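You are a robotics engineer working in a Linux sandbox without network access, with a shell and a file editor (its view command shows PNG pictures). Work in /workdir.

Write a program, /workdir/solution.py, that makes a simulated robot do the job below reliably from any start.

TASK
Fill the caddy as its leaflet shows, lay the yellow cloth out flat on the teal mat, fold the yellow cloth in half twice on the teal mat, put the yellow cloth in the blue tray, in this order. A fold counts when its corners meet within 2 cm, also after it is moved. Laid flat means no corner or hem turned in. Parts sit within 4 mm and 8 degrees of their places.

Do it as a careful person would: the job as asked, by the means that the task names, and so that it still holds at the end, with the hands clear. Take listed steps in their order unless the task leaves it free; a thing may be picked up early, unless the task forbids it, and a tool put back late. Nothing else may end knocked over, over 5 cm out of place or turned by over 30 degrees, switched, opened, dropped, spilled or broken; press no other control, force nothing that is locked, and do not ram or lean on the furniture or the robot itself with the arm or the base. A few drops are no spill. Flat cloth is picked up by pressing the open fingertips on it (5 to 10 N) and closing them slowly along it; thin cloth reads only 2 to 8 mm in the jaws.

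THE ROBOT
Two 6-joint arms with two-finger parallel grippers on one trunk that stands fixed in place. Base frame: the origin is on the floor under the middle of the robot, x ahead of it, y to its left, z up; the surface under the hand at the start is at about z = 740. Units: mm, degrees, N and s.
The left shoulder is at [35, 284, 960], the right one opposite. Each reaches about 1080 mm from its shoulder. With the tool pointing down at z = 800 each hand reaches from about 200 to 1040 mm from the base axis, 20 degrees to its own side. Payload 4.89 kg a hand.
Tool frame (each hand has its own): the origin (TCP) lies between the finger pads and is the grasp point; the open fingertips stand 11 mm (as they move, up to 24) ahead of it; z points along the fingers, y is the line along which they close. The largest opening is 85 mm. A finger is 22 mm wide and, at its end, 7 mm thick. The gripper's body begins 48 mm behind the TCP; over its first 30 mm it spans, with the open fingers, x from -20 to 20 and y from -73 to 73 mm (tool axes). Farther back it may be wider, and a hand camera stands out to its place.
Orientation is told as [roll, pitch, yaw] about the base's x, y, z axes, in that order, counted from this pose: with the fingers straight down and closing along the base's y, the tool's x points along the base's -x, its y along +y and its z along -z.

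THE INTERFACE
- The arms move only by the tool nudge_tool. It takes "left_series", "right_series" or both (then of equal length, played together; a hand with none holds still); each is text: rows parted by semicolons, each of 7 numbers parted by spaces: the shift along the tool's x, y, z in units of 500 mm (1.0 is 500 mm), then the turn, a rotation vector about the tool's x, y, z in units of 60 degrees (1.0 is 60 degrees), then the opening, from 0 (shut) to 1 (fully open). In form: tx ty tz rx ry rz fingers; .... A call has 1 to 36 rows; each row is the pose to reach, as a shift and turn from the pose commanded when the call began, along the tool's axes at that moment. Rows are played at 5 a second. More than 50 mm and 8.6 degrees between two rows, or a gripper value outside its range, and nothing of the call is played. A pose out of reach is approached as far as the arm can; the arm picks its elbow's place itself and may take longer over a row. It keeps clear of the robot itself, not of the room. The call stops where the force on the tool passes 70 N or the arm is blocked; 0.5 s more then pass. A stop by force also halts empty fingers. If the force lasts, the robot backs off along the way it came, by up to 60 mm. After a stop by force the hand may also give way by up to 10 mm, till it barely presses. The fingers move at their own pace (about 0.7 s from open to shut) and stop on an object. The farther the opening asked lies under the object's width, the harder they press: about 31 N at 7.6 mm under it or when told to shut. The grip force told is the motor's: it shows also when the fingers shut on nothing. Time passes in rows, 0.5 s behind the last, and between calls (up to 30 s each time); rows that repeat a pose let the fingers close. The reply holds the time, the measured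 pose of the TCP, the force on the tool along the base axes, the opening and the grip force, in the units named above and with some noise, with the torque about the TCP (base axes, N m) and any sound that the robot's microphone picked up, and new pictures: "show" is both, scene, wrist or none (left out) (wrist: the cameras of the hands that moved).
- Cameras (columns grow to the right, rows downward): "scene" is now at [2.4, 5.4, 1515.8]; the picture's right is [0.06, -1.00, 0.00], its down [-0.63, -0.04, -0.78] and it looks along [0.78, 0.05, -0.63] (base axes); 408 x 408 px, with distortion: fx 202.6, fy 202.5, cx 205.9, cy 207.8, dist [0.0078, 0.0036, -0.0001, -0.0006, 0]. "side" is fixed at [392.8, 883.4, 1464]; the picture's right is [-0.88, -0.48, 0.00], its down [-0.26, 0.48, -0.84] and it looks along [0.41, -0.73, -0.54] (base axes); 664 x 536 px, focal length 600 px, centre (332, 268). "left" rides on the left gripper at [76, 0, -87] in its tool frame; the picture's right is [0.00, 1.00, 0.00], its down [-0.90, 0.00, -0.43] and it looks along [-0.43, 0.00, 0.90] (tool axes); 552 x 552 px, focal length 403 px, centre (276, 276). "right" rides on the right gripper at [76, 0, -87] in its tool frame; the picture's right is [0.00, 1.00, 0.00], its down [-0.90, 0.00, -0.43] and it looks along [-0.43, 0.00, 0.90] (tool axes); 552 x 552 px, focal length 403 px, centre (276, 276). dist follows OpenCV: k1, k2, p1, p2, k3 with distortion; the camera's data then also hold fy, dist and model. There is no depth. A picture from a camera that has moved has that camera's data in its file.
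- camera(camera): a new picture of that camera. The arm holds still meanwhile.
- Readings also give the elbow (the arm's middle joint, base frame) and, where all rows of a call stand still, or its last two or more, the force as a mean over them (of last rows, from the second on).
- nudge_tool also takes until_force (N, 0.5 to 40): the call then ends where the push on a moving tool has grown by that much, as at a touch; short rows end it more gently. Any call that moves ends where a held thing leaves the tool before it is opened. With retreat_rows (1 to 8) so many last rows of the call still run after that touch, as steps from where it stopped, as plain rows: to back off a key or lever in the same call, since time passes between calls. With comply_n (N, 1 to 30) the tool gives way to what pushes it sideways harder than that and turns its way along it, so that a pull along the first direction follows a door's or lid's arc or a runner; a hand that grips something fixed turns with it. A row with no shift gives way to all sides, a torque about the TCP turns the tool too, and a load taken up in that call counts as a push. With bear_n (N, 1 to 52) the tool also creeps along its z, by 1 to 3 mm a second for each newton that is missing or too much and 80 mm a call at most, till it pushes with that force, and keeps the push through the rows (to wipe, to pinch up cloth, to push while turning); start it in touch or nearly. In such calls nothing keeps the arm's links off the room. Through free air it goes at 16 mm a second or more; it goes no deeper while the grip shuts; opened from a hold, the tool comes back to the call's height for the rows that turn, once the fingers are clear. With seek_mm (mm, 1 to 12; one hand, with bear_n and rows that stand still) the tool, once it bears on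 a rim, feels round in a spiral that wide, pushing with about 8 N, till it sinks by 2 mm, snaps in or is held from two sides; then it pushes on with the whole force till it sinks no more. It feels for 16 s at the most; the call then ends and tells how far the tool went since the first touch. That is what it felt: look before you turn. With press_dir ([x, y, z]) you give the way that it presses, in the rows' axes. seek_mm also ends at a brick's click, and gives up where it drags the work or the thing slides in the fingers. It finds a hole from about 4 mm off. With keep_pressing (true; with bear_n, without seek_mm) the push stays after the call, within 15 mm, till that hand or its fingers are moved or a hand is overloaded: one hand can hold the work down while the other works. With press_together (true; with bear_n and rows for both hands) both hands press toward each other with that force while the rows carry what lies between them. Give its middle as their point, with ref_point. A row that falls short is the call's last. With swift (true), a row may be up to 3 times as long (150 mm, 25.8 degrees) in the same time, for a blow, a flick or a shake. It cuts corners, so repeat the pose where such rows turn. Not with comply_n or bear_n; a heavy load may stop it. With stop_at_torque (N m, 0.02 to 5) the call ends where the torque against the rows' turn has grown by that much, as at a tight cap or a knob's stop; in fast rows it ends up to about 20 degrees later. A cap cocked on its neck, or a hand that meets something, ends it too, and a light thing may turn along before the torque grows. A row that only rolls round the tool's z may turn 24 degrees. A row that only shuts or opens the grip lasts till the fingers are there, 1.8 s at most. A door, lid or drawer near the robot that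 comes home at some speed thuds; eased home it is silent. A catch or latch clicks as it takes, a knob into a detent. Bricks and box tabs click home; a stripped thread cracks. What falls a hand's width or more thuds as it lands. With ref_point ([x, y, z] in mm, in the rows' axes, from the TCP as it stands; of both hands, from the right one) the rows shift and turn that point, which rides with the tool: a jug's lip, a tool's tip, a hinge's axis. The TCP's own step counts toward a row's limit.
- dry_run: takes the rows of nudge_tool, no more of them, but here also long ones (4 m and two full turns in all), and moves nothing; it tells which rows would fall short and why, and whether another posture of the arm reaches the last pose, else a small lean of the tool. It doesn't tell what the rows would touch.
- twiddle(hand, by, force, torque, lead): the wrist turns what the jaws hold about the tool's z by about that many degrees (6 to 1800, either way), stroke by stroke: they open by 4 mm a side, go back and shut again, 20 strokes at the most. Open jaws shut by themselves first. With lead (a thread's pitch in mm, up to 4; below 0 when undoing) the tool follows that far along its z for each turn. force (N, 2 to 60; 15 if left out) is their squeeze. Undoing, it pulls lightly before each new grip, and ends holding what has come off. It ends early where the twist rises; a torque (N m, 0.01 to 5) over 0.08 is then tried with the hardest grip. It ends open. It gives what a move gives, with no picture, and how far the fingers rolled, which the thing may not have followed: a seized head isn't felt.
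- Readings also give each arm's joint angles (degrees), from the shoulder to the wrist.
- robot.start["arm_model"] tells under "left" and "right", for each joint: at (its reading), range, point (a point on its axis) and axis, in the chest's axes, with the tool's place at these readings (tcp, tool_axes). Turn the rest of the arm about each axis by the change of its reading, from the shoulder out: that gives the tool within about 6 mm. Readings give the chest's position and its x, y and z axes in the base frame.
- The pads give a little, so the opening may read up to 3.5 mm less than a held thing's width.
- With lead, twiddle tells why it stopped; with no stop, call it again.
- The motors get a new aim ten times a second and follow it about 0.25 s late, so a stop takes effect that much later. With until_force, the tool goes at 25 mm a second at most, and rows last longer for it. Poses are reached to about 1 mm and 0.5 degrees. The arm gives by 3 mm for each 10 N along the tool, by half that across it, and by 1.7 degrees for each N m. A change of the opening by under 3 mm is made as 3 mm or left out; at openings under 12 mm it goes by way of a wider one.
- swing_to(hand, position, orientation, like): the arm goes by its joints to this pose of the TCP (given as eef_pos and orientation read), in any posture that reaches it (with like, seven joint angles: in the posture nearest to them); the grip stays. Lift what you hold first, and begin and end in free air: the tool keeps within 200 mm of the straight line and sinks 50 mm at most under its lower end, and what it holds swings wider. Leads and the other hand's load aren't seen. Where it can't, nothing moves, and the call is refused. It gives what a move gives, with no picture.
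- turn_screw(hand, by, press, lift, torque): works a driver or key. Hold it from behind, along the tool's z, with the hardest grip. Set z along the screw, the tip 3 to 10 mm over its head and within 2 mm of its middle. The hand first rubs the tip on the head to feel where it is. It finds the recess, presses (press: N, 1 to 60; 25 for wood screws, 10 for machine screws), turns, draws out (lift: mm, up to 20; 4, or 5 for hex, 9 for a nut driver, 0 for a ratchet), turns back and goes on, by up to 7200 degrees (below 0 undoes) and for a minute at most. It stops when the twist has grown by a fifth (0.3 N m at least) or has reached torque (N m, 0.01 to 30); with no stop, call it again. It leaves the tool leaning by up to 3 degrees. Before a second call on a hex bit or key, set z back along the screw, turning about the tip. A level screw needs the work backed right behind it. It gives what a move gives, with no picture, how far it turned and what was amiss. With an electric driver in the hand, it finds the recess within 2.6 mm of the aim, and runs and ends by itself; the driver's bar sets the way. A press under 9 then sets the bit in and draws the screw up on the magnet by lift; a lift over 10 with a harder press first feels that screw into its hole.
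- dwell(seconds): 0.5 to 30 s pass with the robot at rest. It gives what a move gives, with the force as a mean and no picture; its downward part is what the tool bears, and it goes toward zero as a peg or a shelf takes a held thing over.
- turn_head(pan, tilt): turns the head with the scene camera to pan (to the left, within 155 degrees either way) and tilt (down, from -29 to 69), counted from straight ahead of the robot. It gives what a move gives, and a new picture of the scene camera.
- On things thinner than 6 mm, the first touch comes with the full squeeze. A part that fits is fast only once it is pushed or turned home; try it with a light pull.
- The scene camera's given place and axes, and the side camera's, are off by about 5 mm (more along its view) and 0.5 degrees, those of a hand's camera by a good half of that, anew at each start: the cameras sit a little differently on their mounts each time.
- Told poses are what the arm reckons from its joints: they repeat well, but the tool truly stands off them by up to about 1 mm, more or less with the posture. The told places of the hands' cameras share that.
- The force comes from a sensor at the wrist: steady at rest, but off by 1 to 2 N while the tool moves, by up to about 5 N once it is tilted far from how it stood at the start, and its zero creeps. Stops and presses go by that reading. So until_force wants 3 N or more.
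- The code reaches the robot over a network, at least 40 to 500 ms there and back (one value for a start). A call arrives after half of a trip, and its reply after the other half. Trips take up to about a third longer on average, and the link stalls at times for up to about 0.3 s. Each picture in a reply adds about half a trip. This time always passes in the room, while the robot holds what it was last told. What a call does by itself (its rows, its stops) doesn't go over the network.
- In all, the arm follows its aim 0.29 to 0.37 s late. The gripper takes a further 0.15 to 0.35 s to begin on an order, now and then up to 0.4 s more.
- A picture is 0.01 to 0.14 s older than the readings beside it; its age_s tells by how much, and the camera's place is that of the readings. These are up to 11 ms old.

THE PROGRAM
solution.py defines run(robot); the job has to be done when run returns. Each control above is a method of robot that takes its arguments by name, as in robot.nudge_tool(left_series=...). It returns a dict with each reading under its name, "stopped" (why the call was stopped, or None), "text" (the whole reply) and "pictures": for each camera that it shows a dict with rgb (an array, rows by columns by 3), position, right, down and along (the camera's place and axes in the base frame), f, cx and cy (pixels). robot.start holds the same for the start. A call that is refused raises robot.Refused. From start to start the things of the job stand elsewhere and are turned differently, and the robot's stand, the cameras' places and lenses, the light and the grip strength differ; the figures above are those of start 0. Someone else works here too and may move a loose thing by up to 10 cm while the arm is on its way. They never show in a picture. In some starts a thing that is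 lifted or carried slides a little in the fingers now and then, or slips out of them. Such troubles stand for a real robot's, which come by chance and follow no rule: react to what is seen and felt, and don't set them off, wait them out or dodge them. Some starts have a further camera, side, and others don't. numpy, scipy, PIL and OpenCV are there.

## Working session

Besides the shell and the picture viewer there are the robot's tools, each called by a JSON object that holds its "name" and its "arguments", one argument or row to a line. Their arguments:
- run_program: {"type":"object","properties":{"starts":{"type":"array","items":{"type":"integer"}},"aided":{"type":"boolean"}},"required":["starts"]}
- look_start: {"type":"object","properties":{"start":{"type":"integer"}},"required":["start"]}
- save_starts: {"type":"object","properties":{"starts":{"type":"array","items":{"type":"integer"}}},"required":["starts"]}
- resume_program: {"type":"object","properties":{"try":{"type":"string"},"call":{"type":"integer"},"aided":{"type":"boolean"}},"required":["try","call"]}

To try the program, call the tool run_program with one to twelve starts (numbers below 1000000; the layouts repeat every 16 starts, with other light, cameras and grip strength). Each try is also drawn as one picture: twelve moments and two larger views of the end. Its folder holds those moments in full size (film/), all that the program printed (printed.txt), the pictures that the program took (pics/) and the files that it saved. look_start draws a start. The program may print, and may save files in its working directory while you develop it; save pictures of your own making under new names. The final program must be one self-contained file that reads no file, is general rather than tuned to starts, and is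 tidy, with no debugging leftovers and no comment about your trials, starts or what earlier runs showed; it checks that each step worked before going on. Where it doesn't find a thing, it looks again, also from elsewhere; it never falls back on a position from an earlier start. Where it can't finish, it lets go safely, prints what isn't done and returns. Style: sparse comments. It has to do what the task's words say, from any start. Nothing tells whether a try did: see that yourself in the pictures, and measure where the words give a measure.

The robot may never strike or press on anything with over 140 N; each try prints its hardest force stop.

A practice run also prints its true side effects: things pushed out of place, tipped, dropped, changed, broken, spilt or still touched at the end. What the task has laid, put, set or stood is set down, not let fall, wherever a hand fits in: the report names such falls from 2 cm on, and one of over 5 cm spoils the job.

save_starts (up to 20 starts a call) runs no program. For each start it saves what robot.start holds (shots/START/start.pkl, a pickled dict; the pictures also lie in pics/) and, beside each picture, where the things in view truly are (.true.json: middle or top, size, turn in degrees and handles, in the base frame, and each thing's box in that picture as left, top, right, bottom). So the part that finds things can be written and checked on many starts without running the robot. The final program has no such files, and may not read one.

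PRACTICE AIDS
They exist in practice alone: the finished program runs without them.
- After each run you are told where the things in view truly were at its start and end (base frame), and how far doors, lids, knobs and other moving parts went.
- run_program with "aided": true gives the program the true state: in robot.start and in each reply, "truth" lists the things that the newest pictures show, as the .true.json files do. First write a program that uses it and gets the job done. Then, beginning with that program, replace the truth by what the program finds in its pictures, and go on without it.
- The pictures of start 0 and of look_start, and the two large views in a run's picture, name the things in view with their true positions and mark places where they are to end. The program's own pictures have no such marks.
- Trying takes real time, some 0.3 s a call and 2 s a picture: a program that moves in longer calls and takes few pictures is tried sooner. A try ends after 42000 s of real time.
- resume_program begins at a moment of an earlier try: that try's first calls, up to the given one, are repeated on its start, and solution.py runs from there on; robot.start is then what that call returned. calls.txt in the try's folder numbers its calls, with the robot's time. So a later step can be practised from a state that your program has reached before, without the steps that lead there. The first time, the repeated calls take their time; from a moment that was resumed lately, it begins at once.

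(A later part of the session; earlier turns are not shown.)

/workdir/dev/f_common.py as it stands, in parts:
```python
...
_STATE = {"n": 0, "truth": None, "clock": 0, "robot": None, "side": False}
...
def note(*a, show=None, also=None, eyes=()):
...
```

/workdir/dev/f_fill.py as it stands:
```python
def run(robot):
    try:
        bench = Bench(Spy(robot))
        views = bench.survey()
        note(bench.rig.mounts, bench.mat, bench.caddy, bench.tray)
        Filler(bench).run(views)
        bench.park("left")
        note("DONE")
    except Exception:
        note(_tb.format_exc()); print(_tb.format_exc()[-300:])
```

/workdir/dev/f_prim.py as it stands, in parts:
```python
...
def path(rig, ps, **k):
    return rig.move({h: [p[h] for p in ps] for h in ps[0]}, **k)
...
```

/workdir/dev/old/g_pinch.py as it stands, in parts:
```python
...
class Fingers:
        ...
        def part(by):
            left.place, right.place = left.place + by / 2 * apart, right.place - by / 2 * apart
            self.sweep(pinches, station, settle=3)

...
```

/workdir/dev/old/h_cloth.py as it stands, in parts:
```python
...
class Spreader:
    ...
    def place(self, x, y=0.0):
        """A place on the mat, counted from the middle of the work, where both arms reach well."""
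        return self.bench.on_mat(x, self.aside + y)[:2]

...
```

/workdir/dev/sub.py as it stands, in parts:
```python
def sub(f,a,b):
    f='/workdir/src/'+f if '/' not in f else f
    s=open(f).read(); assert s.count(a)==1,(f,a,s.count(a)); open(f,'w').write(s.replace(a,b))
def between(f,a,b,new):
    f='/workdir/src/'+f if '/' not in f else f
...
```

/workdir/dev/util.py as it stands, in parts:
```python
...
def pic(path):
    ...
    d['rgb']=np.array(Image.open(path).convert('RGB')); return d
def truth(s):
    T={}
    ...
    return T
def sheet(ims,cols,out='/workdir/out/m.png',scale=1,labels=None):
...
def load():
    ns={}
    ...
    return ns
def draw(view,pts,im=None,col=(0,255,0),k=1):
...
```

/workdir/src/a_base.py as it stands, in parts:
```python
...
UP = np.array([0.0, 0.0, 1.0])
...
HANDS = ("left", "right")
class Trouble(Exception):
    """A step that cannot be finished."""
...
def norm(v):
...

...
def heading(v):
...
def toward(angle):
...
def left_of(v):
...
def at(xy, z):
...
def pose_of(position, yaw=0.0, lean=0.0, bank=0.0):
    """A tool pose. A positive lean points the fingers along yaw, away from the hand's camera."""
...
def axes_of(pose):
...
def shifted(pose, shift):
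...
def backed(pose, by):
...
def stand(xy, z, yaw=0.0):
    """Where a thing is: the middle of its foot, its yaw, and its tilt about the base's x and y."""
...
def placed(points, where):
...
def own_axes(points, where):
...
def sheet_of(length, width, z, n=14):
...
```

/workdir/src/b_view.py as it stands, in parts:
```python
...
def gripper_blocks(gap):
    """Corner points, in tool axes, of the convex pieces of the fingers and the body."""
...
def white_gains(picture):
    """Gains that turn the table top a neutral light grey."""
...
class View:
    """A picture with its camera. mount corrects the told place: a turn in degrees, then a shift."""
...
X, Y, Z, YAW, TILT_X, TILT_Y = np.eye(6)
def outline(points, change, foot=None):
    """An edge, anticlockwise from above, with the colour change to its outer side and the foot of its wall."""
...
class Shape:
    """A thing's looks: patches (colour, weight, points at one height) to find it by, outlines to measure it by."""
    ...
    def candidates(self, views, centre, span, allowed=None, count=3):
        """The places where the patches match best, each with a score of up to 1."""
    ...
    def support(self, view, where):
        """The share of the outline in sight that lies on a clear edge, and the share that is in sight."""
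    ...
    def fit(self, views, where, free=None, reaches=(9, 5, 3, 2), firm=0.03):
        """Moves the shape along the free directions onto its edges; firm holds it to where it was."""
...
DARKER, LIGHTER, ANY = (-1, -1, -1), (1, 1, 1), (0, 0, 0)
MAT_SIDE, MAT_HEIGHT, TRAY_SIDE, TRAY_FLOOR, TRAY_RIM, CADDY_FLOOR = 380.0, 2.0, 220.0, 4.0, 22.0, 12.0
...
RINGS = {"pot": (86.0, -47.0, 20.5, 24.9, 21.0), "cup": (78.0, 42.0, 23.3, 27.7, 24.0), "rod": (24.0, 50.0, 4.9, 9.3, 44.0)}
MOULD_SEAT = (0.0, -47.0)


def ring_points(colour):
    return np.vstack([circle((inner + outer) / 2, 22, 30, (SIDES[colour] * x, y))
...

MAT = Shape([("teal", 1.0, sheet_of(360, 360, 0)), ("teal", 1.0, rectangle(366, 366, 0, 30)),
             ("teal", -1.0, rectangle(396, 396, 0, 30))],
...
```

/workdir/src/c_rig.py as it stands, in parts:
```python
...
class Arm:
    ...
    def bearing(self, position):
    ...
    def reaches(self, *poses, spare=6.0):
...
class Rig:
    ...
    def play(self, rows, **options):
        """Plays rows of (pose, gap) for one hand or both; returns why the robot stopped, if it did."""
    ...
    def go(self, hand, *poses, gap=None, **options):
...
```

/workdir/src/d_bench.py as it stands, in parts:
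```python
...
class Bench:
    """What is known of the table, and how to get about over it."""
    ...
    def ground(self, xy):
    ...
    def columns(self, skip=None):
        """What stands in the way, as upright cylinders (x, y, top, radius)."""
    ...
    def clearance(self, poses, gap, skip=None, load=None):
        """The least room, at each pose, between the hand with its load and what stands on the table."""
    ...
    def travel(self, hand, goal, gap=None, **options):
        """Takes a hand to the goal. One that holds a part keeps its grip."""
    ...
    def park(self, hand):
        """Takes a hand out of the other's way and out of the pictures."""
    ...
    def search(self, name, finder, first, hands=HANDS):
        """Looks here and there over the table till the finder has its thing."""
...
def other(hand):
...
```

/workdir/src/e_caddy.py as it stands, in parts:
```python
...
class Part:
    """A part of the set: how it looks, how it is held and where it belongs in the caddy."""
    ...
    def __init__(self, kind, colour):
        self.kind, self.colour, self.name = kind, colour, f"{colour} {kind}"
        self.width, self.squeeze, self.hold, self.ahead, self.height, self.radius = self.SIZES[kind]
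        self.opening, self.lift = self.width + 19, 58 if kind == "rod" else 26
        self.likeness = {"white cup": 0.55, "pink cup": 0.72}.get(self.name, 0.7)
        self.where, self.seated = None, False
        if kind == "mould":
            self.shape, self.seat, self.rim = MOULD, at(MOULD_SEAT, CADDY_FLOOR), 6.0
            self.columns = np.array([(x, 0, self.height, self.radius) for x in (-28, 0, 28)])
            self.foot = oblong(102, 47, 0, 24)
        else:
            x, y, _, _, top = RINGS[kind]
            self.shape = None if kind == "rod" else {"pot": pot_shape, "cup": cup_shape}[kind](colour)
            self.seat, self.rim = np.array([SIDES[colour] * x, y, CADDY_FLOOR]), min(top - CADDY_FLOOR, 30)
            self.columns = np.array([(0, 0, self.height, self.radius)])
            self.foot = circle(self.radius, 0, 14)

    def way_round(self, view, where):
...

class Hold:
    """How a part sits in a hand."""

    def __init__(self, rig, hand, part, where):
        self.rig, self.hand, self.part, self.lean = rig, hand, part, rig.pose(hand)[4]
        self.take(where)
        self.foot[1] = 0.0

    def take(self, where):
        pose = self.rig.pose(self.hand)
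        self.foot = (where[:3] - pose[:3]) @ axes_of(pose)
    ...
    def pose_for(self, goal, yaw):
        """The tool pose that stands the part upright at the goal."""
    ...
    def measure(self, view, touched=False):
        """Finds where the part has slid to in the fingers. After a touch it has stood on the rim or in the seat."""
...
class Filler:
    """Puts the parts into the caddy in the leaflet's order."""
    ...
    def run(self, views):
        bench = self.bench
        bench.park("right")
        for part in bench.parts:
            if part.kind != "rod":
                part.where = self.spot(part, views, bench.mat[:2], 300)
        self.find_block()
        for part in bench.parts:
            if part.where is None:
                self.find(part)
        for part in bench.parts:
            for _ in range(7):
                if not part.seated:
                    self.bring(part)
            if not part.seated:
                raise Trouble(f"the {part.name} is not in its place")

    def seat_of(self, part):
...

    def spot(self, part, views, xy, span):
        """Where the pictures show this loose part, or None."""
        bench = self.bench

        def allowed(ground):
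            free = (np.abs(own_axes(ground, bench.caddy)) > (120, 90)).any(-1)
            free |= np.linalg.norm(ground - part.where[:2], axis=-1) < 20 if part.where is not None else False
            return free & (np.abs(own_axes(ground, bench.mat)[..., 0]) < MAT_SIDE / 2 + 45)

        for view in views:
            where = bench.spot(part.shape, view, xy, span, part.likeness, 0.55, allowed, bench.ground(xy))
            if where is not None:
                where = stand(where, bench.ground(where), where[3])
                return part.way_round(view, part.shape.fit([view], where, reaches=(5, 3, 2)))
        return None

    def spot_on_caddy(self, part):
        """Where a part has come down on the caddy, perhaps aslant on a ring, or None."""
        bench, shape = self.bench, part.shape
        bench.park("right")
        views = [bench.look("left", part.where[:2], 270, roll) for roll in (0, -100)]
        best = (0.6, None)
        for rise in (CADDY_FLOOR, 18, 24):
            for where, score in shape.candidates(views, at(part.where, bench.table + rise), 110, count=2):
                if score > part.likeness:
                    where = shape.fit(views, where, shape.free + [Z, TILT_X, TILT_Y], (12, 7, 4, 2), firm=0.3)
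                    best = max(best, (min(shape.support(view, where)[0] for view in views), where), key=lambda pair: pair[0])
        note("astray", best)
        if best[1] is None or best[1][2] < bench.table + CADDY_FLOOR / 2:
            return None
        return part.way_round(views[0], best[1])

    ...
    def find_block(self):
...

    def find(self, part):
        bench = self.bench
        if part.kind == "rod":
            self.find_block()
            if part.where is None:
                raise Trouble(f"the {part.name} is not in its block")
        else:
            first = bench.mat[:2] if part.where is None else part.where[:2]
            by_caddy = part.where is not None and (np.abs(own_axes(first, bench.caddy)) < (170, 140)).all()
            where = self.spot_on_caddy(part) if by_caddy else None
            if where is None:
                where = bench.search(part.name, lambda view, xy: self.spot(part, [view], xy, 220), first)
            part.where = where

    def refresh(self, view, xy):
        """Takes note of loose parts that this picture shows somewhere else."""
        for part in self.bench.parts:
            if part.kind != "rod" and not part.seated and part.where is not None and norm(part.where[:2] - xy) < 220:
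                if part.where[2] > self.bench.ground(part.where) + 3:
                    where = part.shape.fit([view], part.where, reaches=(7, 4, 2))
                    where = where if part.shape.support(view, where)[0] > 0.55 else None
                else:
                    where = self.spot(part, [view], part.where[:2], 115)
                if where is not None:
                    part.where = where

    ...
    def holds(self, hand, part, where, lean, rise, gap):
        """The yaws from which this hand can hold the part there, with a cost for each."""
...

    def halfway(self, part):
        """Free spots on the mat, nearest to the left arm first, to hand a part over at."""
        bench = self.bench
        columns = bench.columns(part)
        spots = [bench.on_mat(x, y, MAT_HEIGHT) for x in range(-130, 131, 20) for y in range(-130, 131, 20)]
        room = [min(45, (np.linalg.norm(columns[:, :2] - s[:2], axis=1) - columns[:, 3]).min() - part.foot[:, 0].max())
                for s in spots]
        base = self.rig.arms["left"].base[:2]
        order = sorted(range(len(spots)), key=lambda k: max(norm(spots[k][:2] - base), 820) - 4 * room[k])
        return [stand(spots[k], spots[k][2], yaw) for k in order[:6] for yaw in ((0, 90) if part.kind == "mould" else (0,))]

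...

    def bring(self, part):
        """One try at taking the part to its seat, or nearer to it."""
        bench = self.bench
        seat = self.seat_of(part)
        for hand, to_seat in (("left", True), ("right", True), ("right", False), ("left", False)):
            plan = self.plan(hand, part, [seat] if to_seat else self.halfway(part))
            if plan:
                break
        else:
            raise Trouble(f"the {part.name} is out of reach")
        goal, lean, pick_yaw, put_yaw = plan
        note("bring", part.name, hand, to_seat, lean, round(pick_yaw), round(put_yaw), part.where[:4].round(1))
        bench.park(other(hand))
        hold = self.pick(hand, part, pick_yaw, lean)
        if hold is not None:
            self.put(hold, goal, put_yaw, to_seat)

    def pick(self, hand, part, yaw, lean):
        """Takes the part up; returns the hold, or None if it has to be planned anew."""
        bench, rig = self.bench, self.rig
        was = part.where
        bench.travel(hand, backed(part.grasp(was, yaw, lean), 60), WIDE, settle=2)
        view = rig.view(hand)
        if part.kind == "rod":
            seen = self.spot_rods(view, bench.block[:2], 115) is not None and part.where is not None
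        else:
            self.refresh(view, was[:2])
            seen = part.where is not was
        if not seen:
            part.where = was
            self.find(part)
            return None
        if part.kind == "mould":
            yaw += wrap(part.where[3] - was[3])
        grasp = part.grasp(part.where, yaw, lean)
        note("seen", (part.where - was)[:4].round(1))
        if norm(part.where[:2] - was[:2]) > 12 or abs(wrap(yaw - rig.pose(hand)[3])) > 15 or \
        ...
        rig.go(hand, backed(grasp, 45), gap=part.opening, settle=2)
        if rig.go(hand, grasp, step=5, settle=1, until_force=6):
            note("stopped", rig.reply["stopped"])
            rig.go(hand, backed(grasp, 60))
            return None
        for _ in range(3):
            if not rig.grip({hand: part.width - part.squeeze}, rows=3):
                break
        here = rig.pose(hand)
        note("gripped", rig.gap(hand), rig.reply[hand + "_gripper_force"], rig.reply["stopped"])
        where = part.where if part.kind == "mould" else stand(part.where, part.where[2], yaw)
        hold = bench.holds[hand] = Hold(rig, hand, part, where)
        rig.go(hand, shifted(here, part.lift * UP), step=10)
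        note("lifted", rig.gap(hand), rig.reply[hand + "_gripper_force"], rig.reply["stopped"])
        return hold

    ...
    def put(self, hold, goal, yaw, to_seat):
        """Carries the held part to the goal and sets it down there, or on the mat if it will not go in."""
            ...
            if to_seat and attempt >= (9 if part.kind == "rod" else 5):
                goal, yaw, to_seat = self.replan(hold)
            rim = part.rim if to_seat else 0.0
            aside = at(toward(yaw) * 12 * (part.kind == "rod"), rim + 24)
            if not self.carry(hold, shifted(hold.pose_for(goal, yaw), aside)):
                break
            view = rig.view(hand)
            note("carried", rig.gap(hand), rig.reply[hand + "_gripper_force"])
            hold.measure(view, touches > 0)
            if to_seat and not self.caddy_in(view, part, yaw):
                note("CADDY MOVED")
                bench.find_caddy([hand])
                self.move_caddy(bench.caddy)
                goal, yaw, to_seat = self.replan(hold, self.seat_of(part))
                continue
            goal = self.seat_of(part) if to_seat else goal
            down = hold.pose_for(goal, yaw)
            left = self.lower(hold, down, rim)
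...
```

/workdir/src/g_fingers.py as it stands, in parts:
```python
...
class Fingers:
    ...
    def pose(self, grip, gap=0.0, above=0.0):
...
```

```bash
cd /workdir && ls runs/049_start2/pics/*.png | tail -5 | tr '\n' ' '; python3 - <<'E'
import sys; sys.path.insert(0,'dev')
from util import *
import json
sheet(sorted(glob.glob('runs/049_start2/pics/*_left.png'))[-2:],2)
for r in map(json.loads,open('runs/049_start2/truth.jsonl')):
    if r['n']>=32: print(r['n'],r['name'],r.get('left_eef_pos'),r.get('left_finger_gap'),r.get('left_wrist_force'),[(t['centre'],t.get('turn')) for t in r.get('truth',[]) if 'mould' in t['name']])
E
```

```text
runs/049_start2/pics/035_left.png runs/049_start2/pics/038_left.png runs/049_start2/pics/040_left.png runs/049_start2/pics/043_left.png runs/049_start2/pics/049_left.png 32 nudge_tool [881.3, 80.6, 832.0] 85.1 [0.0, 0.7, 0.1] []
33 camera None None None [([881.0, 78.0, 750.0], None)]
34 nudge_tool [880.4, 78.5, 816.3] 65.2 [0.5, 0.0, -0.7] []
35 nudge_tool [881.8, 79.0, 775.5] 65.2 [-0.4, -0.2, 1.8] []
36 nudge_tool [881.4, 79.1, 830.5] 65.2 [0.7, -0.1, -1.1] []
37 nudge_tool [880.8, 77.8, 831.6] 85.1 [0.4, 0.2, -0.5] []
38 camera None None None [([839.0, 119.0, 750.0], None)]
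```

View /workdir/out/m.png

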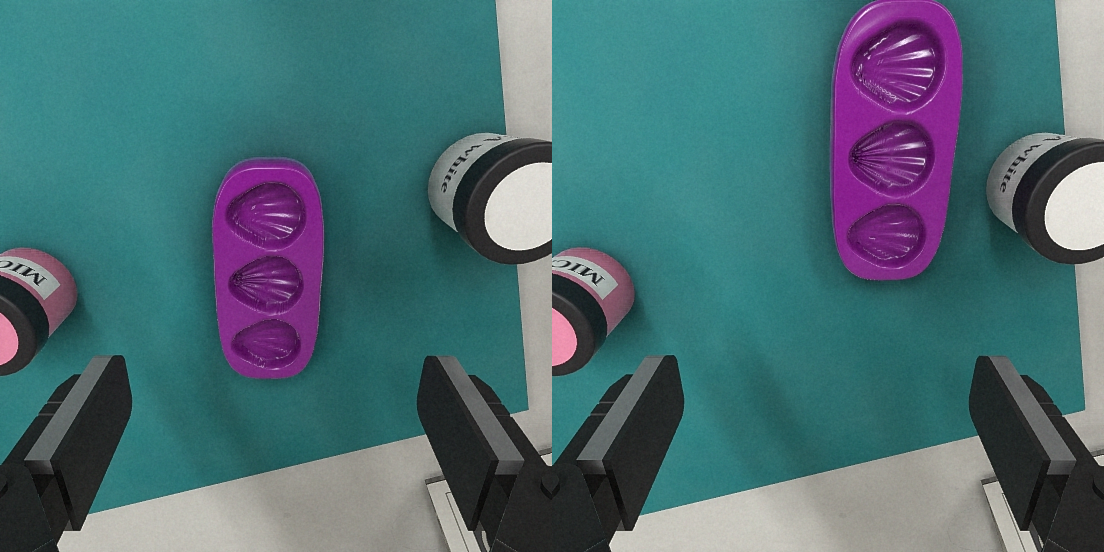

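```bash
cd /workdir && python3 - <<'E'
import sys; sys.path.insert(0,'dev')
from util import *
a=sorted(glob.glob('runs/047_start37/pics/*_left.png')); b=sorted(glob.glob('runs/047_start41/pics/*_left.png'))
print([x[-12:-9] for x in a],[x[-12:-9] for x in b])
import json
for s in (37,41):
    n=[r['n'] for r in map(json.loads,open(f'runs/047_start{s}/truth.jsonl')) if r['name']=='camera']; print(n)
E
python3 - <<'E'
import json
for r in map(json.loads,open('/workdir/runs/049_start37/truth.jsonl')):
    if r.get('truth'):
        for t in r['truth']:
            if 'rod' in t['name'] or 'pot' in t['name'] or 'cup' in t['name']: print(t)
        break
E
```

```text
['000', '004', '006', '009', '011', '015', '035', '038', '046', '052', '055', '063', '069', '072', '079', '085', '088', '096', '102', '104', '112', '115', '117', '119', '122', '124', '126', '129', '131', '133', '140', '147'] ['000', '004', '006', '009', '011', '015', '035', '038', '046', '052', '054', '057', '059', '061', '071', '077', '080', '088', '094', '096', '103', '109', '112', '119', '121', '128', '134', '136', '144', '147', '149', '151', '153', '156', '158', '160', '162', '165', '167', '169']
[3, 5, 7, 9, 12, 15, 17, 20, 22, 24, 27, 29, 35, 40, 42, 48, 53, 55, 61, 66, 68, 74, 79, 81, 88, 90, 92, 94, 96, 98, 100, 102, 104, 106, 109, 112, 115, 118]
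[3, 5, 7, 9, 12, 15, 17, 20, 22, 24, 27, 29, 35, 40, 42, 44, 46, 48, 55, 60, 62, 68, 73, 75, 81, 86, 88, 94, 96, 102, 107, 109, 116, 118, 120, 122, 124, 126, 128, 130, 132, 134, 136, 138, 141, 143]
{'name': 'pink silicone cup', 'centre': [707.0, 57.0, 773.0], 'size': [56.0, 55.0, 62.0], 'yaw': -32.0, 'tilt': 0, 'foot_top_z': [742.0, 804.0]}
{'name': 'pink mica pot', 'centre': [969.0, 168.0, 762.0], 'size': [42.0, 42.0, 41.0], 'yaw': 134.0, 'tilt': 0, 'foot_top_z': [742.0, 783.0]}
{'name': 'pink stirring rod', 'centre': [652.0, 350.0, 800.0], 'size': [9.0, 9.0, 110.0], 'yaw': -8.0, 'tilt': 0, 'foot_top_z': [745.0, 855.0]}
{'name': 'white silicone cup', 'centre': [799.0, -57.0, 773.0], 'size': [56.0, 55.0, 62.0], 'yaw': -155.0, 'tilt': 0, 'foot_top_z': [742.0, 804.0]}
{'name': 'white mica pot', 'centre': [705.0, 236.0, 762.0], 'size': [42.0, 42.0, 41.0], 'yaw': 54.0, 'tilt': 0, 'foot_top_z': [742.0, 783.0]}
{'name': 'white stirring rod', 'centre': [660.0, 406.0, 800.0], 'size': [9.0, 9.0, 110.0], 'yaw': -8.0, 'tilt': 0, 'foot_top_z': [745.0, 855.0]}
{'name': 'rod block', 'centre': [656.0, 378.0, 757.0], 'size': [100.0, 50.0, 35.0], 'yaw': -98.0, 'tilt': 0, 'foot_top_z': [740.0, 775.0]}
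```

```bash
cd /workdir && python3 - <<'E'
import sys; sys.path.insert(0,'dev')
from util import *
a=[f'runs/047_start37/pics/{k}_left.png' for k in ('115','117','119')]+[f'runs/047_start41/pics/{k}_left.png' for k in ('147','149','151')]
sheet(a,3,scale=.7)
E
ls runs/049_start37/pics/*left.png | tr '\n' ' ' | sed 's/runs.049_start37.pics.//g'
```

```text
000_left.png 004_left.png 006_left.png 009_left.png 011_left.png 015_left.png 035_left.png 038_left.png 046_left.png 052_left.png 055_left.png 063_left.png 069_left.png 072_left.png 079_left.png 085_left.png 088_left.png 096_left.png 101_left.png 104_left.png 112_left.png 115_left.png 122_left.png 127_left.png 129_left.png 136_left.png 142_left.png 144_left.png 151_left.png 157_left.png 
```

View /workdir/out/m.png

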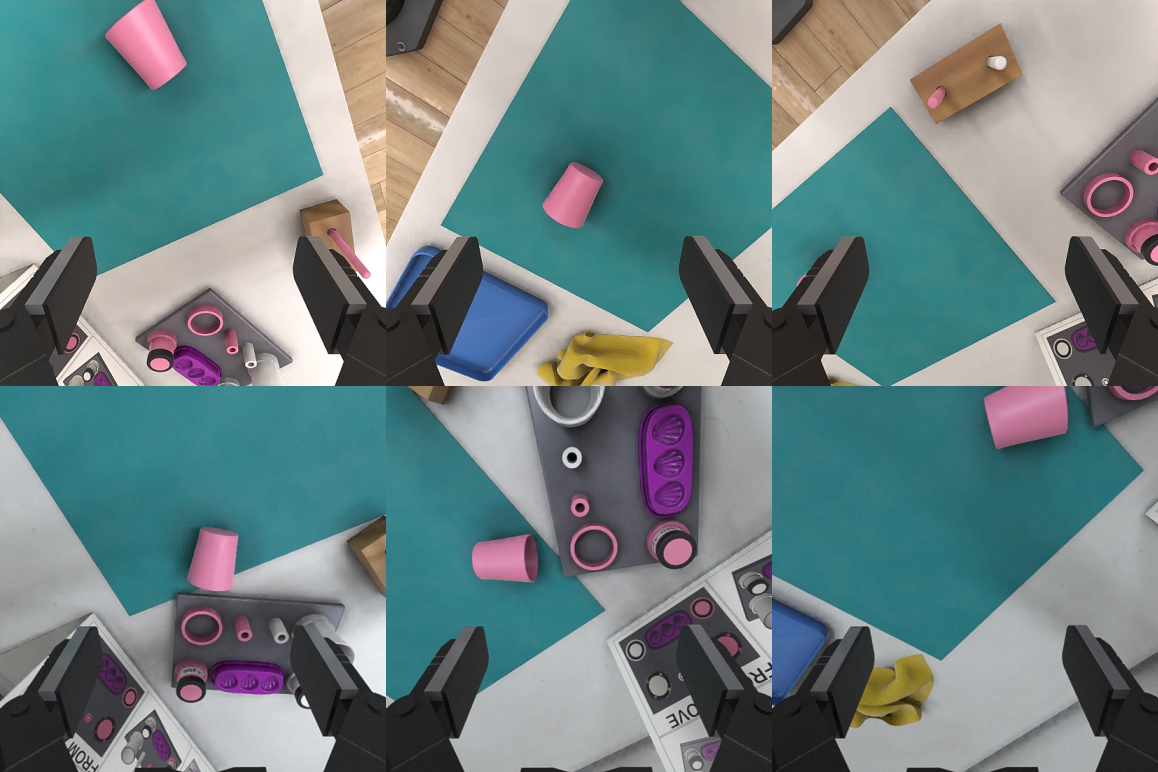

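```bash
cd /workdir && python3 - <<'E'
import sys; sys.path.insert(0,'dev')
from util import *
a=[f'runs/049_start37/pics/{k}_left.png' for k in ('129','136')]
sheet(a,2,scale=1)
E
grep -n "" runs/049_start37/calls.txt | sed -n '50,58p;80,86p;106,116p' | cut -c1-110; grep -E "bring|gripped|lifted" runs/049_start37/log.txt | cut -c1-60
```

```text
50:50 106.1 s nudge_tool
51:51 107.8 s nudge_tool
52:52 109.9 s nudge_tool
53:53 110.0 s camera
54:54 114.1 s nudge_tool
55:55 114.1 s camera
56:56 115.5 s nudge_tool
57:57 118.5 s nudge_tool
58:58 120.8 s nudge_tool
80:80 168.0 s nudge_tool
81:81 168.0 s camera
82:82 169.4 s nudge_tool
83:83 172.4 s nudge_tool
84:84 174.7 s nudge_tool
85:85 176.2 s nudge_tool
86:86 178.5 s nudge_tool
106:106 213.8 s nudge_tool
107:107 215.9 s nudge_tool
108:108 219.1 s nudge_tool
109:109 219.1 s camera
110:110 220.9 s nudge_tool
111:111 224.5 s nudge_tool
112:112 226.0 s nudge_tool
113:113 228.2 s nudge_tool
114:114 228.2 s camera
115:115 231.2 s nudge_tool
116:116 231.3 s camera
[27 60s 47r] bring purple mould left True 0 350 104 [755 159
[32 70s 55r] gripped 45.9 25.2 None | 
[33 71s 57r] lifted 45.9 25.1 None | 
[40 84s 79r] bring white pot left True 0 0 434 [705.8 236.7 
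[45 95s 87r] gripped 41.9 21.6 None | 
[46 96s 89r] lifted 41.9 21.7 None | 
[53 110s 104r] bring pink pot left True 9 350 324 [971.1 168
[58 121s 111r] gripped 41.9 21.0 None | 
[59 122s 113r] lifted 41.9 21.7 None | 
[66 134s 123r] bring white cup left True 0 340 414 [799.4 -5
[71 146s 133r] gripped 41.9 11.4 None | 
[72 147s 134r] lifted 41.5 10.1 None | 
[79 163s 152r] bring pink cup left True 0 340 334 [706.3 56.
[84 175s 161r] gripped 41.9 11.4 None | 
[85 176s 162r] lifted 41.9 10.9 None | 
[88 181s 167r] bring pink cup left True 0 350 334 [748.7 141
[93 190s 175r] gripped 41.9 10.4 None | 
[94 192s 176r] lifted 41.9 10.1 None | 
[101 204s 191r] bring white rod left True 0 0 374 [660.9 405
[106 214s 198r] gripped 8.7 34.9 None | 
[107 216s 200r] lifted 8.7 35.1 None | 
[114 228s 216r] bring pink rod left True 0 10 374 [652.3 350
[119 238s 224r] gripped 8.7 35.5 None | 
[120 241s 226r] lifted 8.7 35.0 None | 
```

View /workdir/out/m.png

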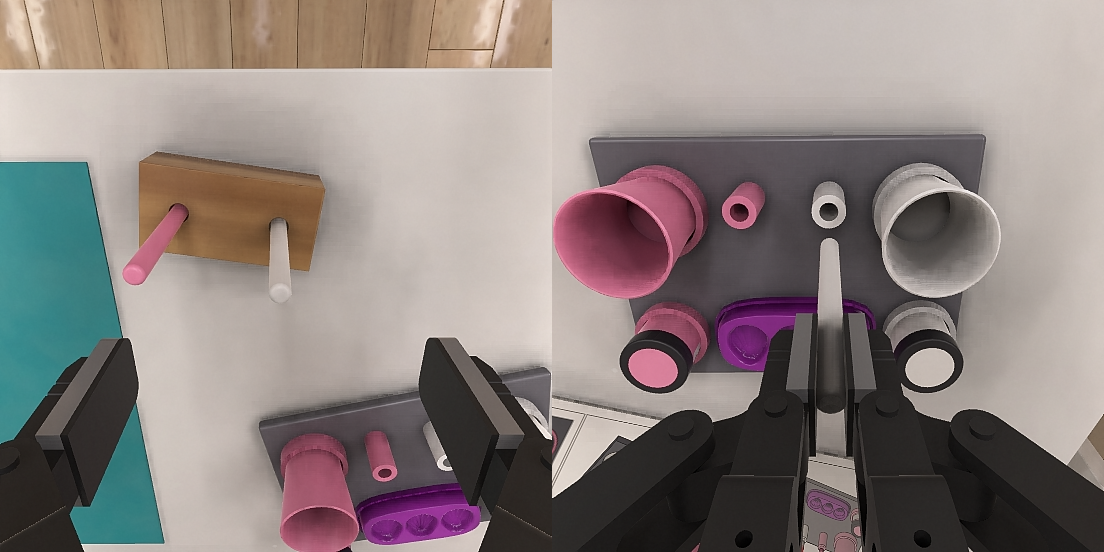

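```bash
cd /workdir && cp -r src dev/old/src_049 && PYTHONPATH=dev python3 - <<'E'
from sub import *
f='src/b_view.py'
sub(f,'''MOULD_SEAT = (0.0, -47.0)
''','''MOULD_SEAT = (0.0, -47.0)
# length, radius at the foot, radius at the top
ROUND = {"pot": (41.0, 20.0, 21.0), "cup": (62.0, 22.0, 27.8), "rod": (110.0, 4.5, 4.5)}
''')
sub(f,'''MAT = Shape([("teal", 1.0, sheet_of(360''','''def lying_shape(kind, colour):
    """A round part on its side, with its top toward +x."""
    length, foot, top = ROUND[kind]
    side = np.linspace((-length / 2, foot, foot), (length / 2, top, top), 20)
    a = np.radians(np.linspace(-55, 55, 13))
    arcs = [[np.c_[np.full(13, x), np.sign(x) * r * np.sin(a), r + up * r * np.cos(a)] for up in (1, -1)]
            for x, r, _ in side[[0, -1]]]
    edges = [outline(points, ANY)[1:-1] for points in (side * (1, -1, 1), side[::-1])]
    edges += [outline(upper, ANY, lower)[1:-1] for upper, lower in arcs]
    rim = np.vstack([at(p, top) for p in np.vstack(edges)])
    body = sheet_of(length - 8, 1.4 * foot, top)
    patches = [("edge", 1.0, rim), ("teal", -1.0, body)]
    if kind == "pot":
        patches += [("black", 1.0, body[body[:, 0] > 11]), ("black", -1.0, body[body[:, 0] < 6])]
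    else:
        patches += [("pink" if colour == "pink" else "white", 1.0, body),
                    ("edge", -0.5, body if kind == "cup" else rim * (1, 3, 1))]
    return Shape(patches, edges, period=180 if kind == "rod" else 360)


MAT = Shape([("teal", 1.0, sheet_of(360''')
f='src/e_caddy.py'
sub(f,"self.where, self.seated = None, False","self.where, self.seated, self.fallen = None, False, False")
sub(f,'''

class Hold:''','''
    def lying_grasp(self, where, lean):
        """For the part on its side: the grasp that comes from its top end, and where its foot and axis are."""
        length, foot, top = ROUND[self.kind]
        yaw, tilt = where[3] + 180 * (lean > 0), np.degrees(np.arccos((top - foot) / length))
        lying = np.r_[placed([-length / 2, 0, foot], where), yaw, tilt * left_of(toward(where[3]))]
        grasp = backed(pose_of(placed(self.hold * UP, lying), yaw, lean), self.ahead)
        lowest = grasp[2] + (gripper_blocks(self.width)[0] @ axes_of(grasp)[2]).min()
        return shifted(grasp, max(0.0, where[2] + 0.5 - lowest) * UP), lying, lean - np.sign(lean) * tilt


class Hold:''')
sub(f,'''        self.rig, self.hand, self.part, self.lean = rig, hand, part, rig.pose(hand)[4]
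        self.take(where)
        self.foot[1] = 0.0
''','''        self.rig, self.hand, self.part = rig, hand, part
        self.take(where)
        self.foot[1] = 0.0
        self.lean = self.pose_for(where, 0.0)[4]
''')
sub(f,"            for _ in range(7):\n","            for _ in range(10):\n")
between(f,'    def spot(self, part, views, xy, span):','    def spot_on_caddy','''    def open_ground(self, part, ground):
        """Which of these points a loose part can be at."""
        free = (np.abs(own_axes(ground, self.bench.caddy)) > (120, 90)).any(-1)
        free |= np.linalg.norm(ground - part.where[:2], axis=-1) < 20 if part.where is not None else False
        return free & (np.abs(own_axes(ground, self.bench.mat)[..., 0]) < MAT_SIDE / 2 + 45)

    def spot(self, part, views, xy, span):
        """Where the pictures show this loose part, or None."""
        bench, allowed = self.bench, functools.partial(self.open_ground, part)
        for view in views:
            where = bench.spot(part.shape, view, xy, span, part.likeness, 0.55, allowed, bench.ground(xy))
            if where is not None:
                where = stand(where, bench.ground(where), where[3])
                return part.way_round(view, part.shape.fit([view], where, reaches=(5, 3, 2)))
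        return None

    def spot_fallen(self, part, view, xy):
        """Where the picture shows this part on its side, or None."""
        bench, shape = self.bench, lying_shape(part.kind, part.colour)

        def allowed(ground):
            taken = [np.linalg.norm(ground - c[:2], axis=-1) < c[3] + part.radius / 2 for c in bench.columns(part)]
            return self.open_ground(part, ground) & ~np.any(taken, 0)

        where = bench.spot(shape, view, xy, 220, 0.55, 0.7, allowed)
        return None if where is None else shape.fit([view], stand(where, bench.ground(where), where[3]), reaches=(5, 3, 2))

''')
between(f,'    def find(self, part):','    def refresh','''    def find(self, part):
        """Looks for a loose part, which may have fallen over."""
        bench, last, where = self.bench, part.where, None
        if part.kind == "rod" and not part.fallen:
            self.find_block()
            where = part.where
        elif not part.fallen and last is not None and (np.abs(own_axes(last, bench.caddy)) < (170, 140)).all():
            where = self.spot_on_caddy(part)

        def finder(view, xy):
            standing = None if part.kind == "rod" else self.spot(part, [view], xy, 220)
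            part.fallen = standing is None and part.kind in ROUND
            return self.spot_fallen(part, view, xy) if part.fallen else standing

        first = next(place[:2] for place in (last, bench.block if part.kind == "rod" else bench.mat) if place is not None)
        part.where = bench.search(part.name, finder, first) if where is None else where
        note("found", part.name, part.fallen, part.where[:4])

''')
sub(f,'''    def halfway(self, part):
        """Free spots on the mat, nearest to the left arm first, to hand a part over at."""''','''    def plan_upright(self, part, goals):
        """How a fallen part can be stood at one of the goals: the hand, the grasp, how it lies, the goal and the yaw."""
        ways = (0, 180) if part.kind == "rod" else (0,)
        for lean, way, hand in itertools.product((-45, -35, -55, 35, 45, -27, 27), ways, HANDS):
            grasp, lying, upright = part.lying_grasp(part.where + way * YAW, lean)
            path = [grasp, backed(grasp, 30), backed(grasp, 60), shifted(grasp, part.hold * UP)]
            if self.rig.arms[hand].reaches(*path) and self.bench.clearance(path, part.opening, part).min() > 3:
                for goal in goals:
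                    puts = self.holds(hand, part, goal, upright, part.rim + 24, part.width + 12)
                    if puts:
                        return hand, grasp, lying, goal, goal[3] + min(puts, key=puts.get)
        raise Trouble(f"the {part.name} has fallen where it cannot be stood up")

    def halfway(self, part):
        """Free spots on the mat, nearest to the left arm first, to set a part down at."""''')
between(f,'    def bring(self, part):','    def pick(','''    def bring(self, part):
        """One try at taking the part to its seat or nearer to it, or else at moving a part that crowds it."""
        bench = self.bench
        crowd = [p for p in bench.parts if p is not part and p.kind != "rod" and not p.seated
                 and norm(p.where[:2] - part.where[:2]) < 130]
        crowd.sort(key=lambda p: norm(p.where[:2] - part.where[:2]))
        tries = [(part, hand, True) for hand in HANDS]
        tries += [(p, hand, False) for p in [part] * (part.kind != "rod") + crowd for hand in HANDS[::-1]]
        for moved, hand, to_seat in tries:
            plan = self.plan(hand, moved, [self.seat_of(part)] if to_seat else self.halfway(moved))
            if plan:
                break
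        else:
            raise Trouble(f"the {part.name} is out of reach")
        goal, lean, pick_yaw, put_yaw = plan
        note("bring", moved.name, hand, to_seat, lean, round(pick_yaw), round(put_yaw), moved.where[:4].round(1))
        bench.park(other(hand))
        hold = self.pick(hand, moved, pick_yaw, lean)
        if hold is not None:
            self.put(hold, goal, put_yaw, to_seat)

    def stand_up(self, part):
        """One try at standing a fallen part on the mat, or a rod in its seat, once it has stopped rolling."""
        bench, was, to_seat = self.bench, part.where, part.kind == "rod"
        self.find(part)
        if part.fallen and norm(part.where[:2] - was[:2]) < 4:
            hand, grasp, lying, goal, yaw = self.plan_upright(part, [self.seat_of(part)] if to_seat else self.halfway(part))
            note("bring up", part.name, hand, grasp, goal[:3], yaw)
            bench.park(other(hand))
            bench.travel(hand, backed(grasp, 60), part.opening)
            hold = self.seize(hand, part, grasp, lying, part.hold)
            if hold is not None:
                part.fallen = False
                self.put(hold, goal, yaw, to_seat)

''')
sub(f,'''            return None
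        rig.go(hand, backed(grasp, 45), gap=part.opening, settle=2)
''','''            return None
        where = part.where if part.kind == "mould" else stand(part.where, part.where[2], yaw)
        return self.seize(hand, part, grasp, where, part.lift)

    def seize(self, hand, part, grasp, where, lift):
        """Closes on the part and lifts it; returns the hold, or None if the fingers met something on the way."""
        rig = self.rig
        rig.go(hand, backed(grasp, 45), gap=part.opening, settle=2)
''')
sub(f,'''        here = rig.pose(hand)
        note("gripped"''','''        note("gripped"''')
sub(f,'''        where = part.where if part.kind == "mould" else stand(part.where, part.where[2], yaw)
        hold = bench.holds[hand] = Hold(rig, hand, part, where)
        rig.go(hand, shifted(here, part.lift * UP), step=10)
''','''        hold = self.bench.holds[hand] = Hold(rig, hand, part, where)
        rig.go(hand, shifted(rig.pose(hand), lift * UP), step=10)
''')
sub(f,'''            hold.measure(view, touches > 0)
''','''            if hold.lean > -35:
                hold.measure(view, touches > 0)
''')
between(f,'''        for part in bench.parts:
            for _ in range(10):''','''            if not part.seated:
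                raise''','''        for part in bench.parts:
            for _ in range(12):
                fallen = next((p for p in bench.parts if p.fallen), None)
                if fallen is not None:
                    self.stand_up(fallen)
                elif not part.seated:
                    self.bring(part)
''')
E
sed -n '/def run(self, views)/,/def seat_of/p' src/e_caddy.py; cat dev/sub.py
```

```text
    def run(self, views):
        bench = self.bench
        bench.park("right")
        for part in bench.parts:
            if part.kind != "rod":
                part.where = self.spot(part, views, bench.mat[:2], 300)
        self.find_block()
        for part in bench.parts:
            if part.where is None:
                self.find(part)
        for part in bench.parts:
            for _ in range(12):
                fallen = next((p for p in bench.parts if p.fallen), None)
                if fallen is not None:
                    self.stand_up(fallen)
                elif not part.seated:
                    self.bring(part)
            if not part.seated:
                raise Trouble(f"the {part.name} is not in its place")

    def seat_of(self, part):
def sub(f,a,b):
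    f='/workdir/src/'+f if '/' not in f else f
    s=open(f).read(); assert s.count(a)==1,(f,a,s.count(a)); open(f,'w').write(s.replace(a,b))
def between(f,a,b,new):
    f='/workdir/src/'+f if '/' not in f else f
    s=open(f).read(); assert s.count(a)==1,(f,a,s.count(a)); i=s.index(a); j=s.index(b,i+1) if b else len(s); open(f,'w').write(s[:i]+new+s[j:])
```

```bash
cd /workdir && cat > dev/t_lie.py <<'E'
import sys,json,pickle,re,time; sys.path.insert(0,'/workdir/dev')
from util import *
N=load(); globals().update(N); N['note']=lambda *a,**k: None
np.set_printoptions(precision=1,suppress=True,linewidth=200)
def setup(run):
    l=open(f'/workdir/runs/{run}/log.txt').readline()
    nums=[np.array([float(x) for x in re.findall(r'-?[\d.]+',g)]) for g in re.findall(r'\[([^\]r]*)\]',l)]
    b=Bench.__new__(Bench); b.mat,b.caddy,b.tray=nums[2:5]; b.table=b.mat[2]; b.block=None; b.holds={}
    b.parts=[Part("mould","purple")]+[Part(k,c) for k in RINGS for c in ("white","pink")]
    f=Filler.__new__(Filler); f.bench=b
    return f,nums[0],white_gains(pic(f'/workdir/runs/{run}/pics/000_left.png'))
def aim(v,z): return (v.place+v.axes[:,2]*(z-v.place[2])/v.axes[2,2])[:2]
if __name__=='__main__':
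    ims=[]
    for run,ks in (('047_start37',('115','117','122','124')),('047_start41',('147','149','151','153'))):
        f,m,g=setup(run)
        for k in ks:
            v=View(pic(f'/workdir/runs/{run}/pics/{k}_left.png'),g,m,85); p=f.bench.parts[4]; t=time.time()
            sh=lying_shape('cup','pink'); c=list(sh.candidates([v],at(aim(v,740),740),220,lambda g:f.open_ground(p,g)))
            w=f.spot_fallen(p,v,aim(v,740)); print(run,k,[round(float(s),2) for _,s in c],c[0][0][:4],w,None if w is None else np.round(sh.support(v,w),2)*100,round(time.time()-t,1))
            ims.append(draw(v,placed(sh.top,c[0][0] if w is None else w)))
    sheet(ims,4,scale=.55)
E
python3 dev/t_lie.py
```

```text
047_start37 115 [0.86, 0.62, 0.55] [747.6  67.4 740.  280. ] [747.9  69.1 742.3 276.4   0.    0. ] [100.  98.] 0.8
047_start37 117 [0.88, 0.83, 0.73] [747.4  63.8 740.  280. ] [747.5  69.5 742.3 276.9   0.    0. ] [ 83. 100.] 0.8
047_start37 122 [0.8, 0.79, 0.61] [745.7  50.8 740.   85. ] None None 0.7
047_start37 124 [0.31, 0.3, 0.3] [1015.6  458.6  740.   100. ] None None 0.7
047_start41 147 [0.85, 0.81, 0.68] [864.2 248.3 740.   55. ] [862.9 244.  742.9  57.1   0.    0. ] [ 81. 100.] 0.7
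047_start41 149 [0.96, 0.84, 0.6] [862.1 237.9 740.   55. ] None None 0.7
047_start41 151 [0.81, 0.64, 0.56] [864.2 245.2 740.   55. ] [864.2 245.7 742.9  56.5   0.    0. ] [80. 71.] 0.7
047_start41 153 [0.9, 0.78, 0.73] [869.8 241.8 740.   55. ] None None 0.7
```

View /workdir/out/m.png

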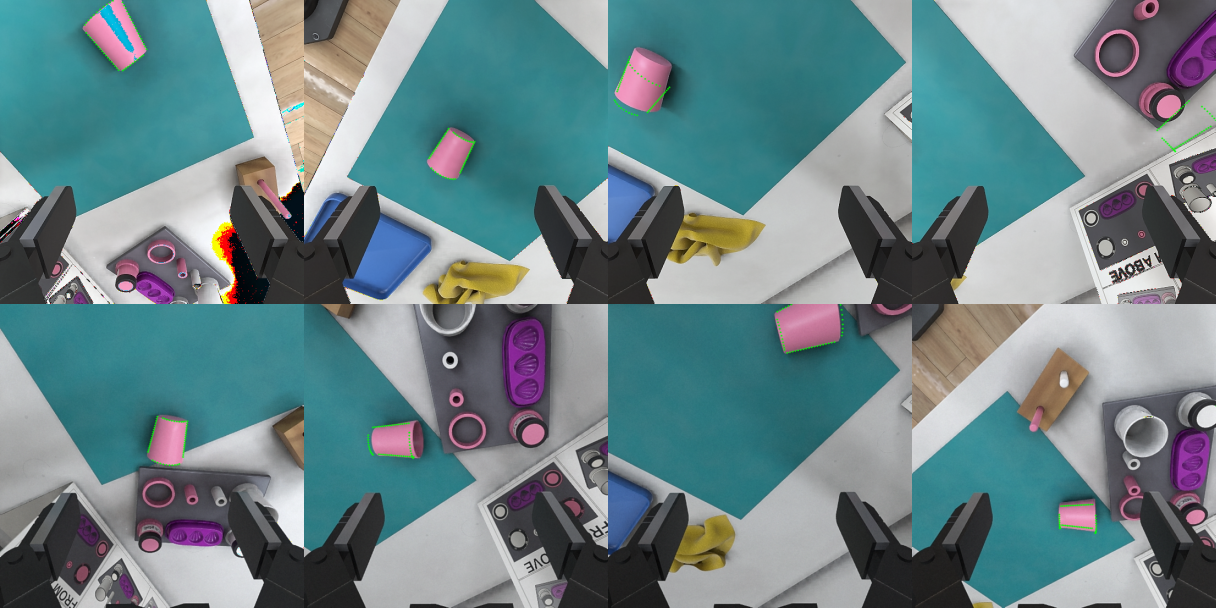

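```bash
cd /workdir && PYTHONPATH=dev python3 - <<'E'
from sub import *
f='src/b_view.py'
between(f,'def lying_shape(kind, colour):','MAT = Shape([("teal"','''def lying_shape(kind, colour, eye=0.0):
    """A round part on its side, with its top toward +x, seen from eye degrees toward +y."""
    length, foot, top = ROUND[kind]

    def skin(share, angle):
        share, a = np.broadcast_arrays(share, np.radians(eye + angle))
        radius = foot + share * (top - foot)
        return np.c_[(share - 0.5) * length, radius * np.sin(a), radius * (1 + np.cos(a))]

    along, around = np.linspace(0, 1, 20), np.linspace(-55, 55, 13)
    edges = [outline(skin(along, -90), ANY), outline(skin(1, around), ANY, skin(1, 180 - around)),
             outline(skin(1 - along, 90), ANY), outline(skin(0, -around), ANY, skin(0, 180 + around))]
    edges = np.vstack([edge[1:-1] for edge in edges])
    rim, body = np.c_[edges[:, :2], np.full(len(edges), top)], sheet_of(length - 8, 1.4 * foot, top)
    patches = [("edge", 1.0, rim), ("teal", -1.0, body)]
    if kind == "pot":
        patches += [("black", 1.0, body[body[:, 0] > 11]), ("black", -1.0, body[body[:, 0] < 6])]
    else:
        patches += [("pink" if colour == "pink" else "white", 1.0, body),
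                    ("edge", -0.5, body if kind == "cup" else rim * (1, 3, 1))]
    return Shape(patches, [edges], period=180 if kind == "rod" else 360)


''')
f='src/e_caddy.py'
between(f,'    def spot_fallen(','    def spot_on_caddy','''    def spot_fallen(self, part, view, xy):
        """Where the picture shows this part on its side, or None."""
        bench, best = self.bench, (0.0, None)

        def allowed(ground):
            taken = [np.linalg.norm(ground - c[:2], axis=-1) < c[3] + part.radius / 2 for c in bench.columns(part)]
            return self.open_ground(part, ground) & ~np.any(taken, 0)

        for found, score in lying_shape(part.kind, part.colour).candidates([view], at(xy, bench.table), 220, allowed):
            for way, along in itertools.product((0, 180) if part.kind == "cup" else (0,), (0, 7, -7)) if score > 0.5 else ():
                where = stand(found[:2] + along * toward(found[3]), bench.ground(found), found[3] + way)
                eye = heading([view.place[2] - where[2] - part.radius, own_axes(view.place, where)[1]])
                shape = lying_shape(part.kind, part.colour, eye)
                where = shape.fit([view], where, reaches=(12, 7, 4, 2))
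                support, seen = shape.support(view, where)
                if support > 0.75 and seen > 0.7:
                    best = max(best, (support * seen + score / 2, where), key=lambda pair: pair[0])
        note("fallen", best)
        return best[1]

''')
sub('dev/t_lie.py',"""print(run,k,[round(float(s),2) for _,s in c],c[0][0][:4],w,None if w is None else np.round(sh.support(v,w),2)*100,round(time.time()-t,1))""",
"""print(run,k,[round(float(s),2) for _,s in c],w,round(time.time()-t,1))""")
sub('dev/t_lie.py',"N['note']=lambda *a,**k: None","N['note']=lambda *a,**k: N.__setitem__('last',a)")
sub('dev/t_lie.py',"round(time.time()-t,1))","round(time.time()-t,1),round(N['last'][1][0],2))")
E
python3 dev/t_lie.py
cat > dev/f_drop.py <<'E'
_put = Filler.put; _dropped = set(); _rng = np.random.default_rng()
def _drop(self, hold, goal, yaw, to_seat):
    part, rig, bench, hand = hold.part, self.rig, self.bench, hold.hand
    if part.kind in KINDS and part.name not in _dropped and to_seat:
        _dropped.add(part.name); here = rig.pose(hand); cols = bench.columns(part)
        for _ in range(400):
            xy = part.where[:2] + _rng.uniform(0, .8) * (bench.caddy[:2] - part.where[:2]) + _rng.normal(0, 35, 2)
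            pose = pose_of(at(xy, bench.table + part.hold + 18), rig.arms[hand].bearing(xy) + _rng.uniform(-150, 150), here[4] + {"pot": -50, "cup": -40, "rod": -12}[part.kind])
            if (np.linalg.norm(cols[:, :2] - xy, axis=1) - cols[:, 3]).min() > (70 if part.kind == "rod" else 45) and rig.arms[hand].reaches(pose, shifted(pose, 80 * UP), spare=20) and bench.clearance([pose], 85, part)[0] > 15 and xy[0] > 700:
                bench.travel(hand, pose, step=24, settle=2)
                if part.kind == "rod": rig.play({hand: [(shifted(pose, 0 * UP), 40)] * 2})
                else: rig.play({hand: [(pose, 85)] * 3})
                rig.go(hand, backed(pose, 50)); note("DROPPED", part.name, xy); break
    _put(self, hold, goal, yaw, to_seat)
Filler.put = _drop
_find = Filler.find
def _found(self, part):
    _find(self, part); t = next((t for t in _STATE["truth"] if t["name"].startswith(part.colour) and part.kind in t["name"] and "block" not in t["name"]), None)
    note("truth", t and (t["centre"], t["tilt"], t["yaw"]))
Filler.find = _found
KINDS = ("pot", "cup", "rod")
E
dev/build.sh dev/f_common.py dev/f_drop.py dev/f_fill.py; cd dev && python3 mock.py 0 2>&1 | tail -3
```

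```text
047_start37 115 [0.86, 0.62, 0.55] [747.7  69.1 742.3 276.4   0.    0. ] 1.0 1.4
047_start37 117 [0.88, 0.83, 0.73] [747.3  69.3 742.3 276.5   0.    0. ] 1.0 1.27
047_start37 122 [0.8, 0.79, 0.61] [747.5  65.  742.3 275.8   0.    0. ] 1.0 1.19
047_start37 124 [0.31, 0.3, 0.3] None 0.7 0.0
047_start41 147 [0.85, 0.81, 0.68] [865.5 247.8 742.9  56.8   0.    0. ] 0.9 1.34
047_start41 149 [0.96, 0.84, 0.6] [864.5 244.2 742.9  57.    0.    0. ] 1.0 1.36
047_start41 151 [0.81, 0.64, 0.56] None 0.9 0.0
047_start41 153 [0.9, 0.78, 0.73] [864.8 244.8 742.9  56.3   0.    0. ] 0.9 1.44
2162 solution.py
    hands flat:293/take_hem:208/hem_at_edge:189/watch_edge:84/watch:78 28
    hands fold:333/take_hem:208/hem_at_edge:189/watch_edge:84/watch:78 34
    roomright put_away:394/slip_out:204 7
```

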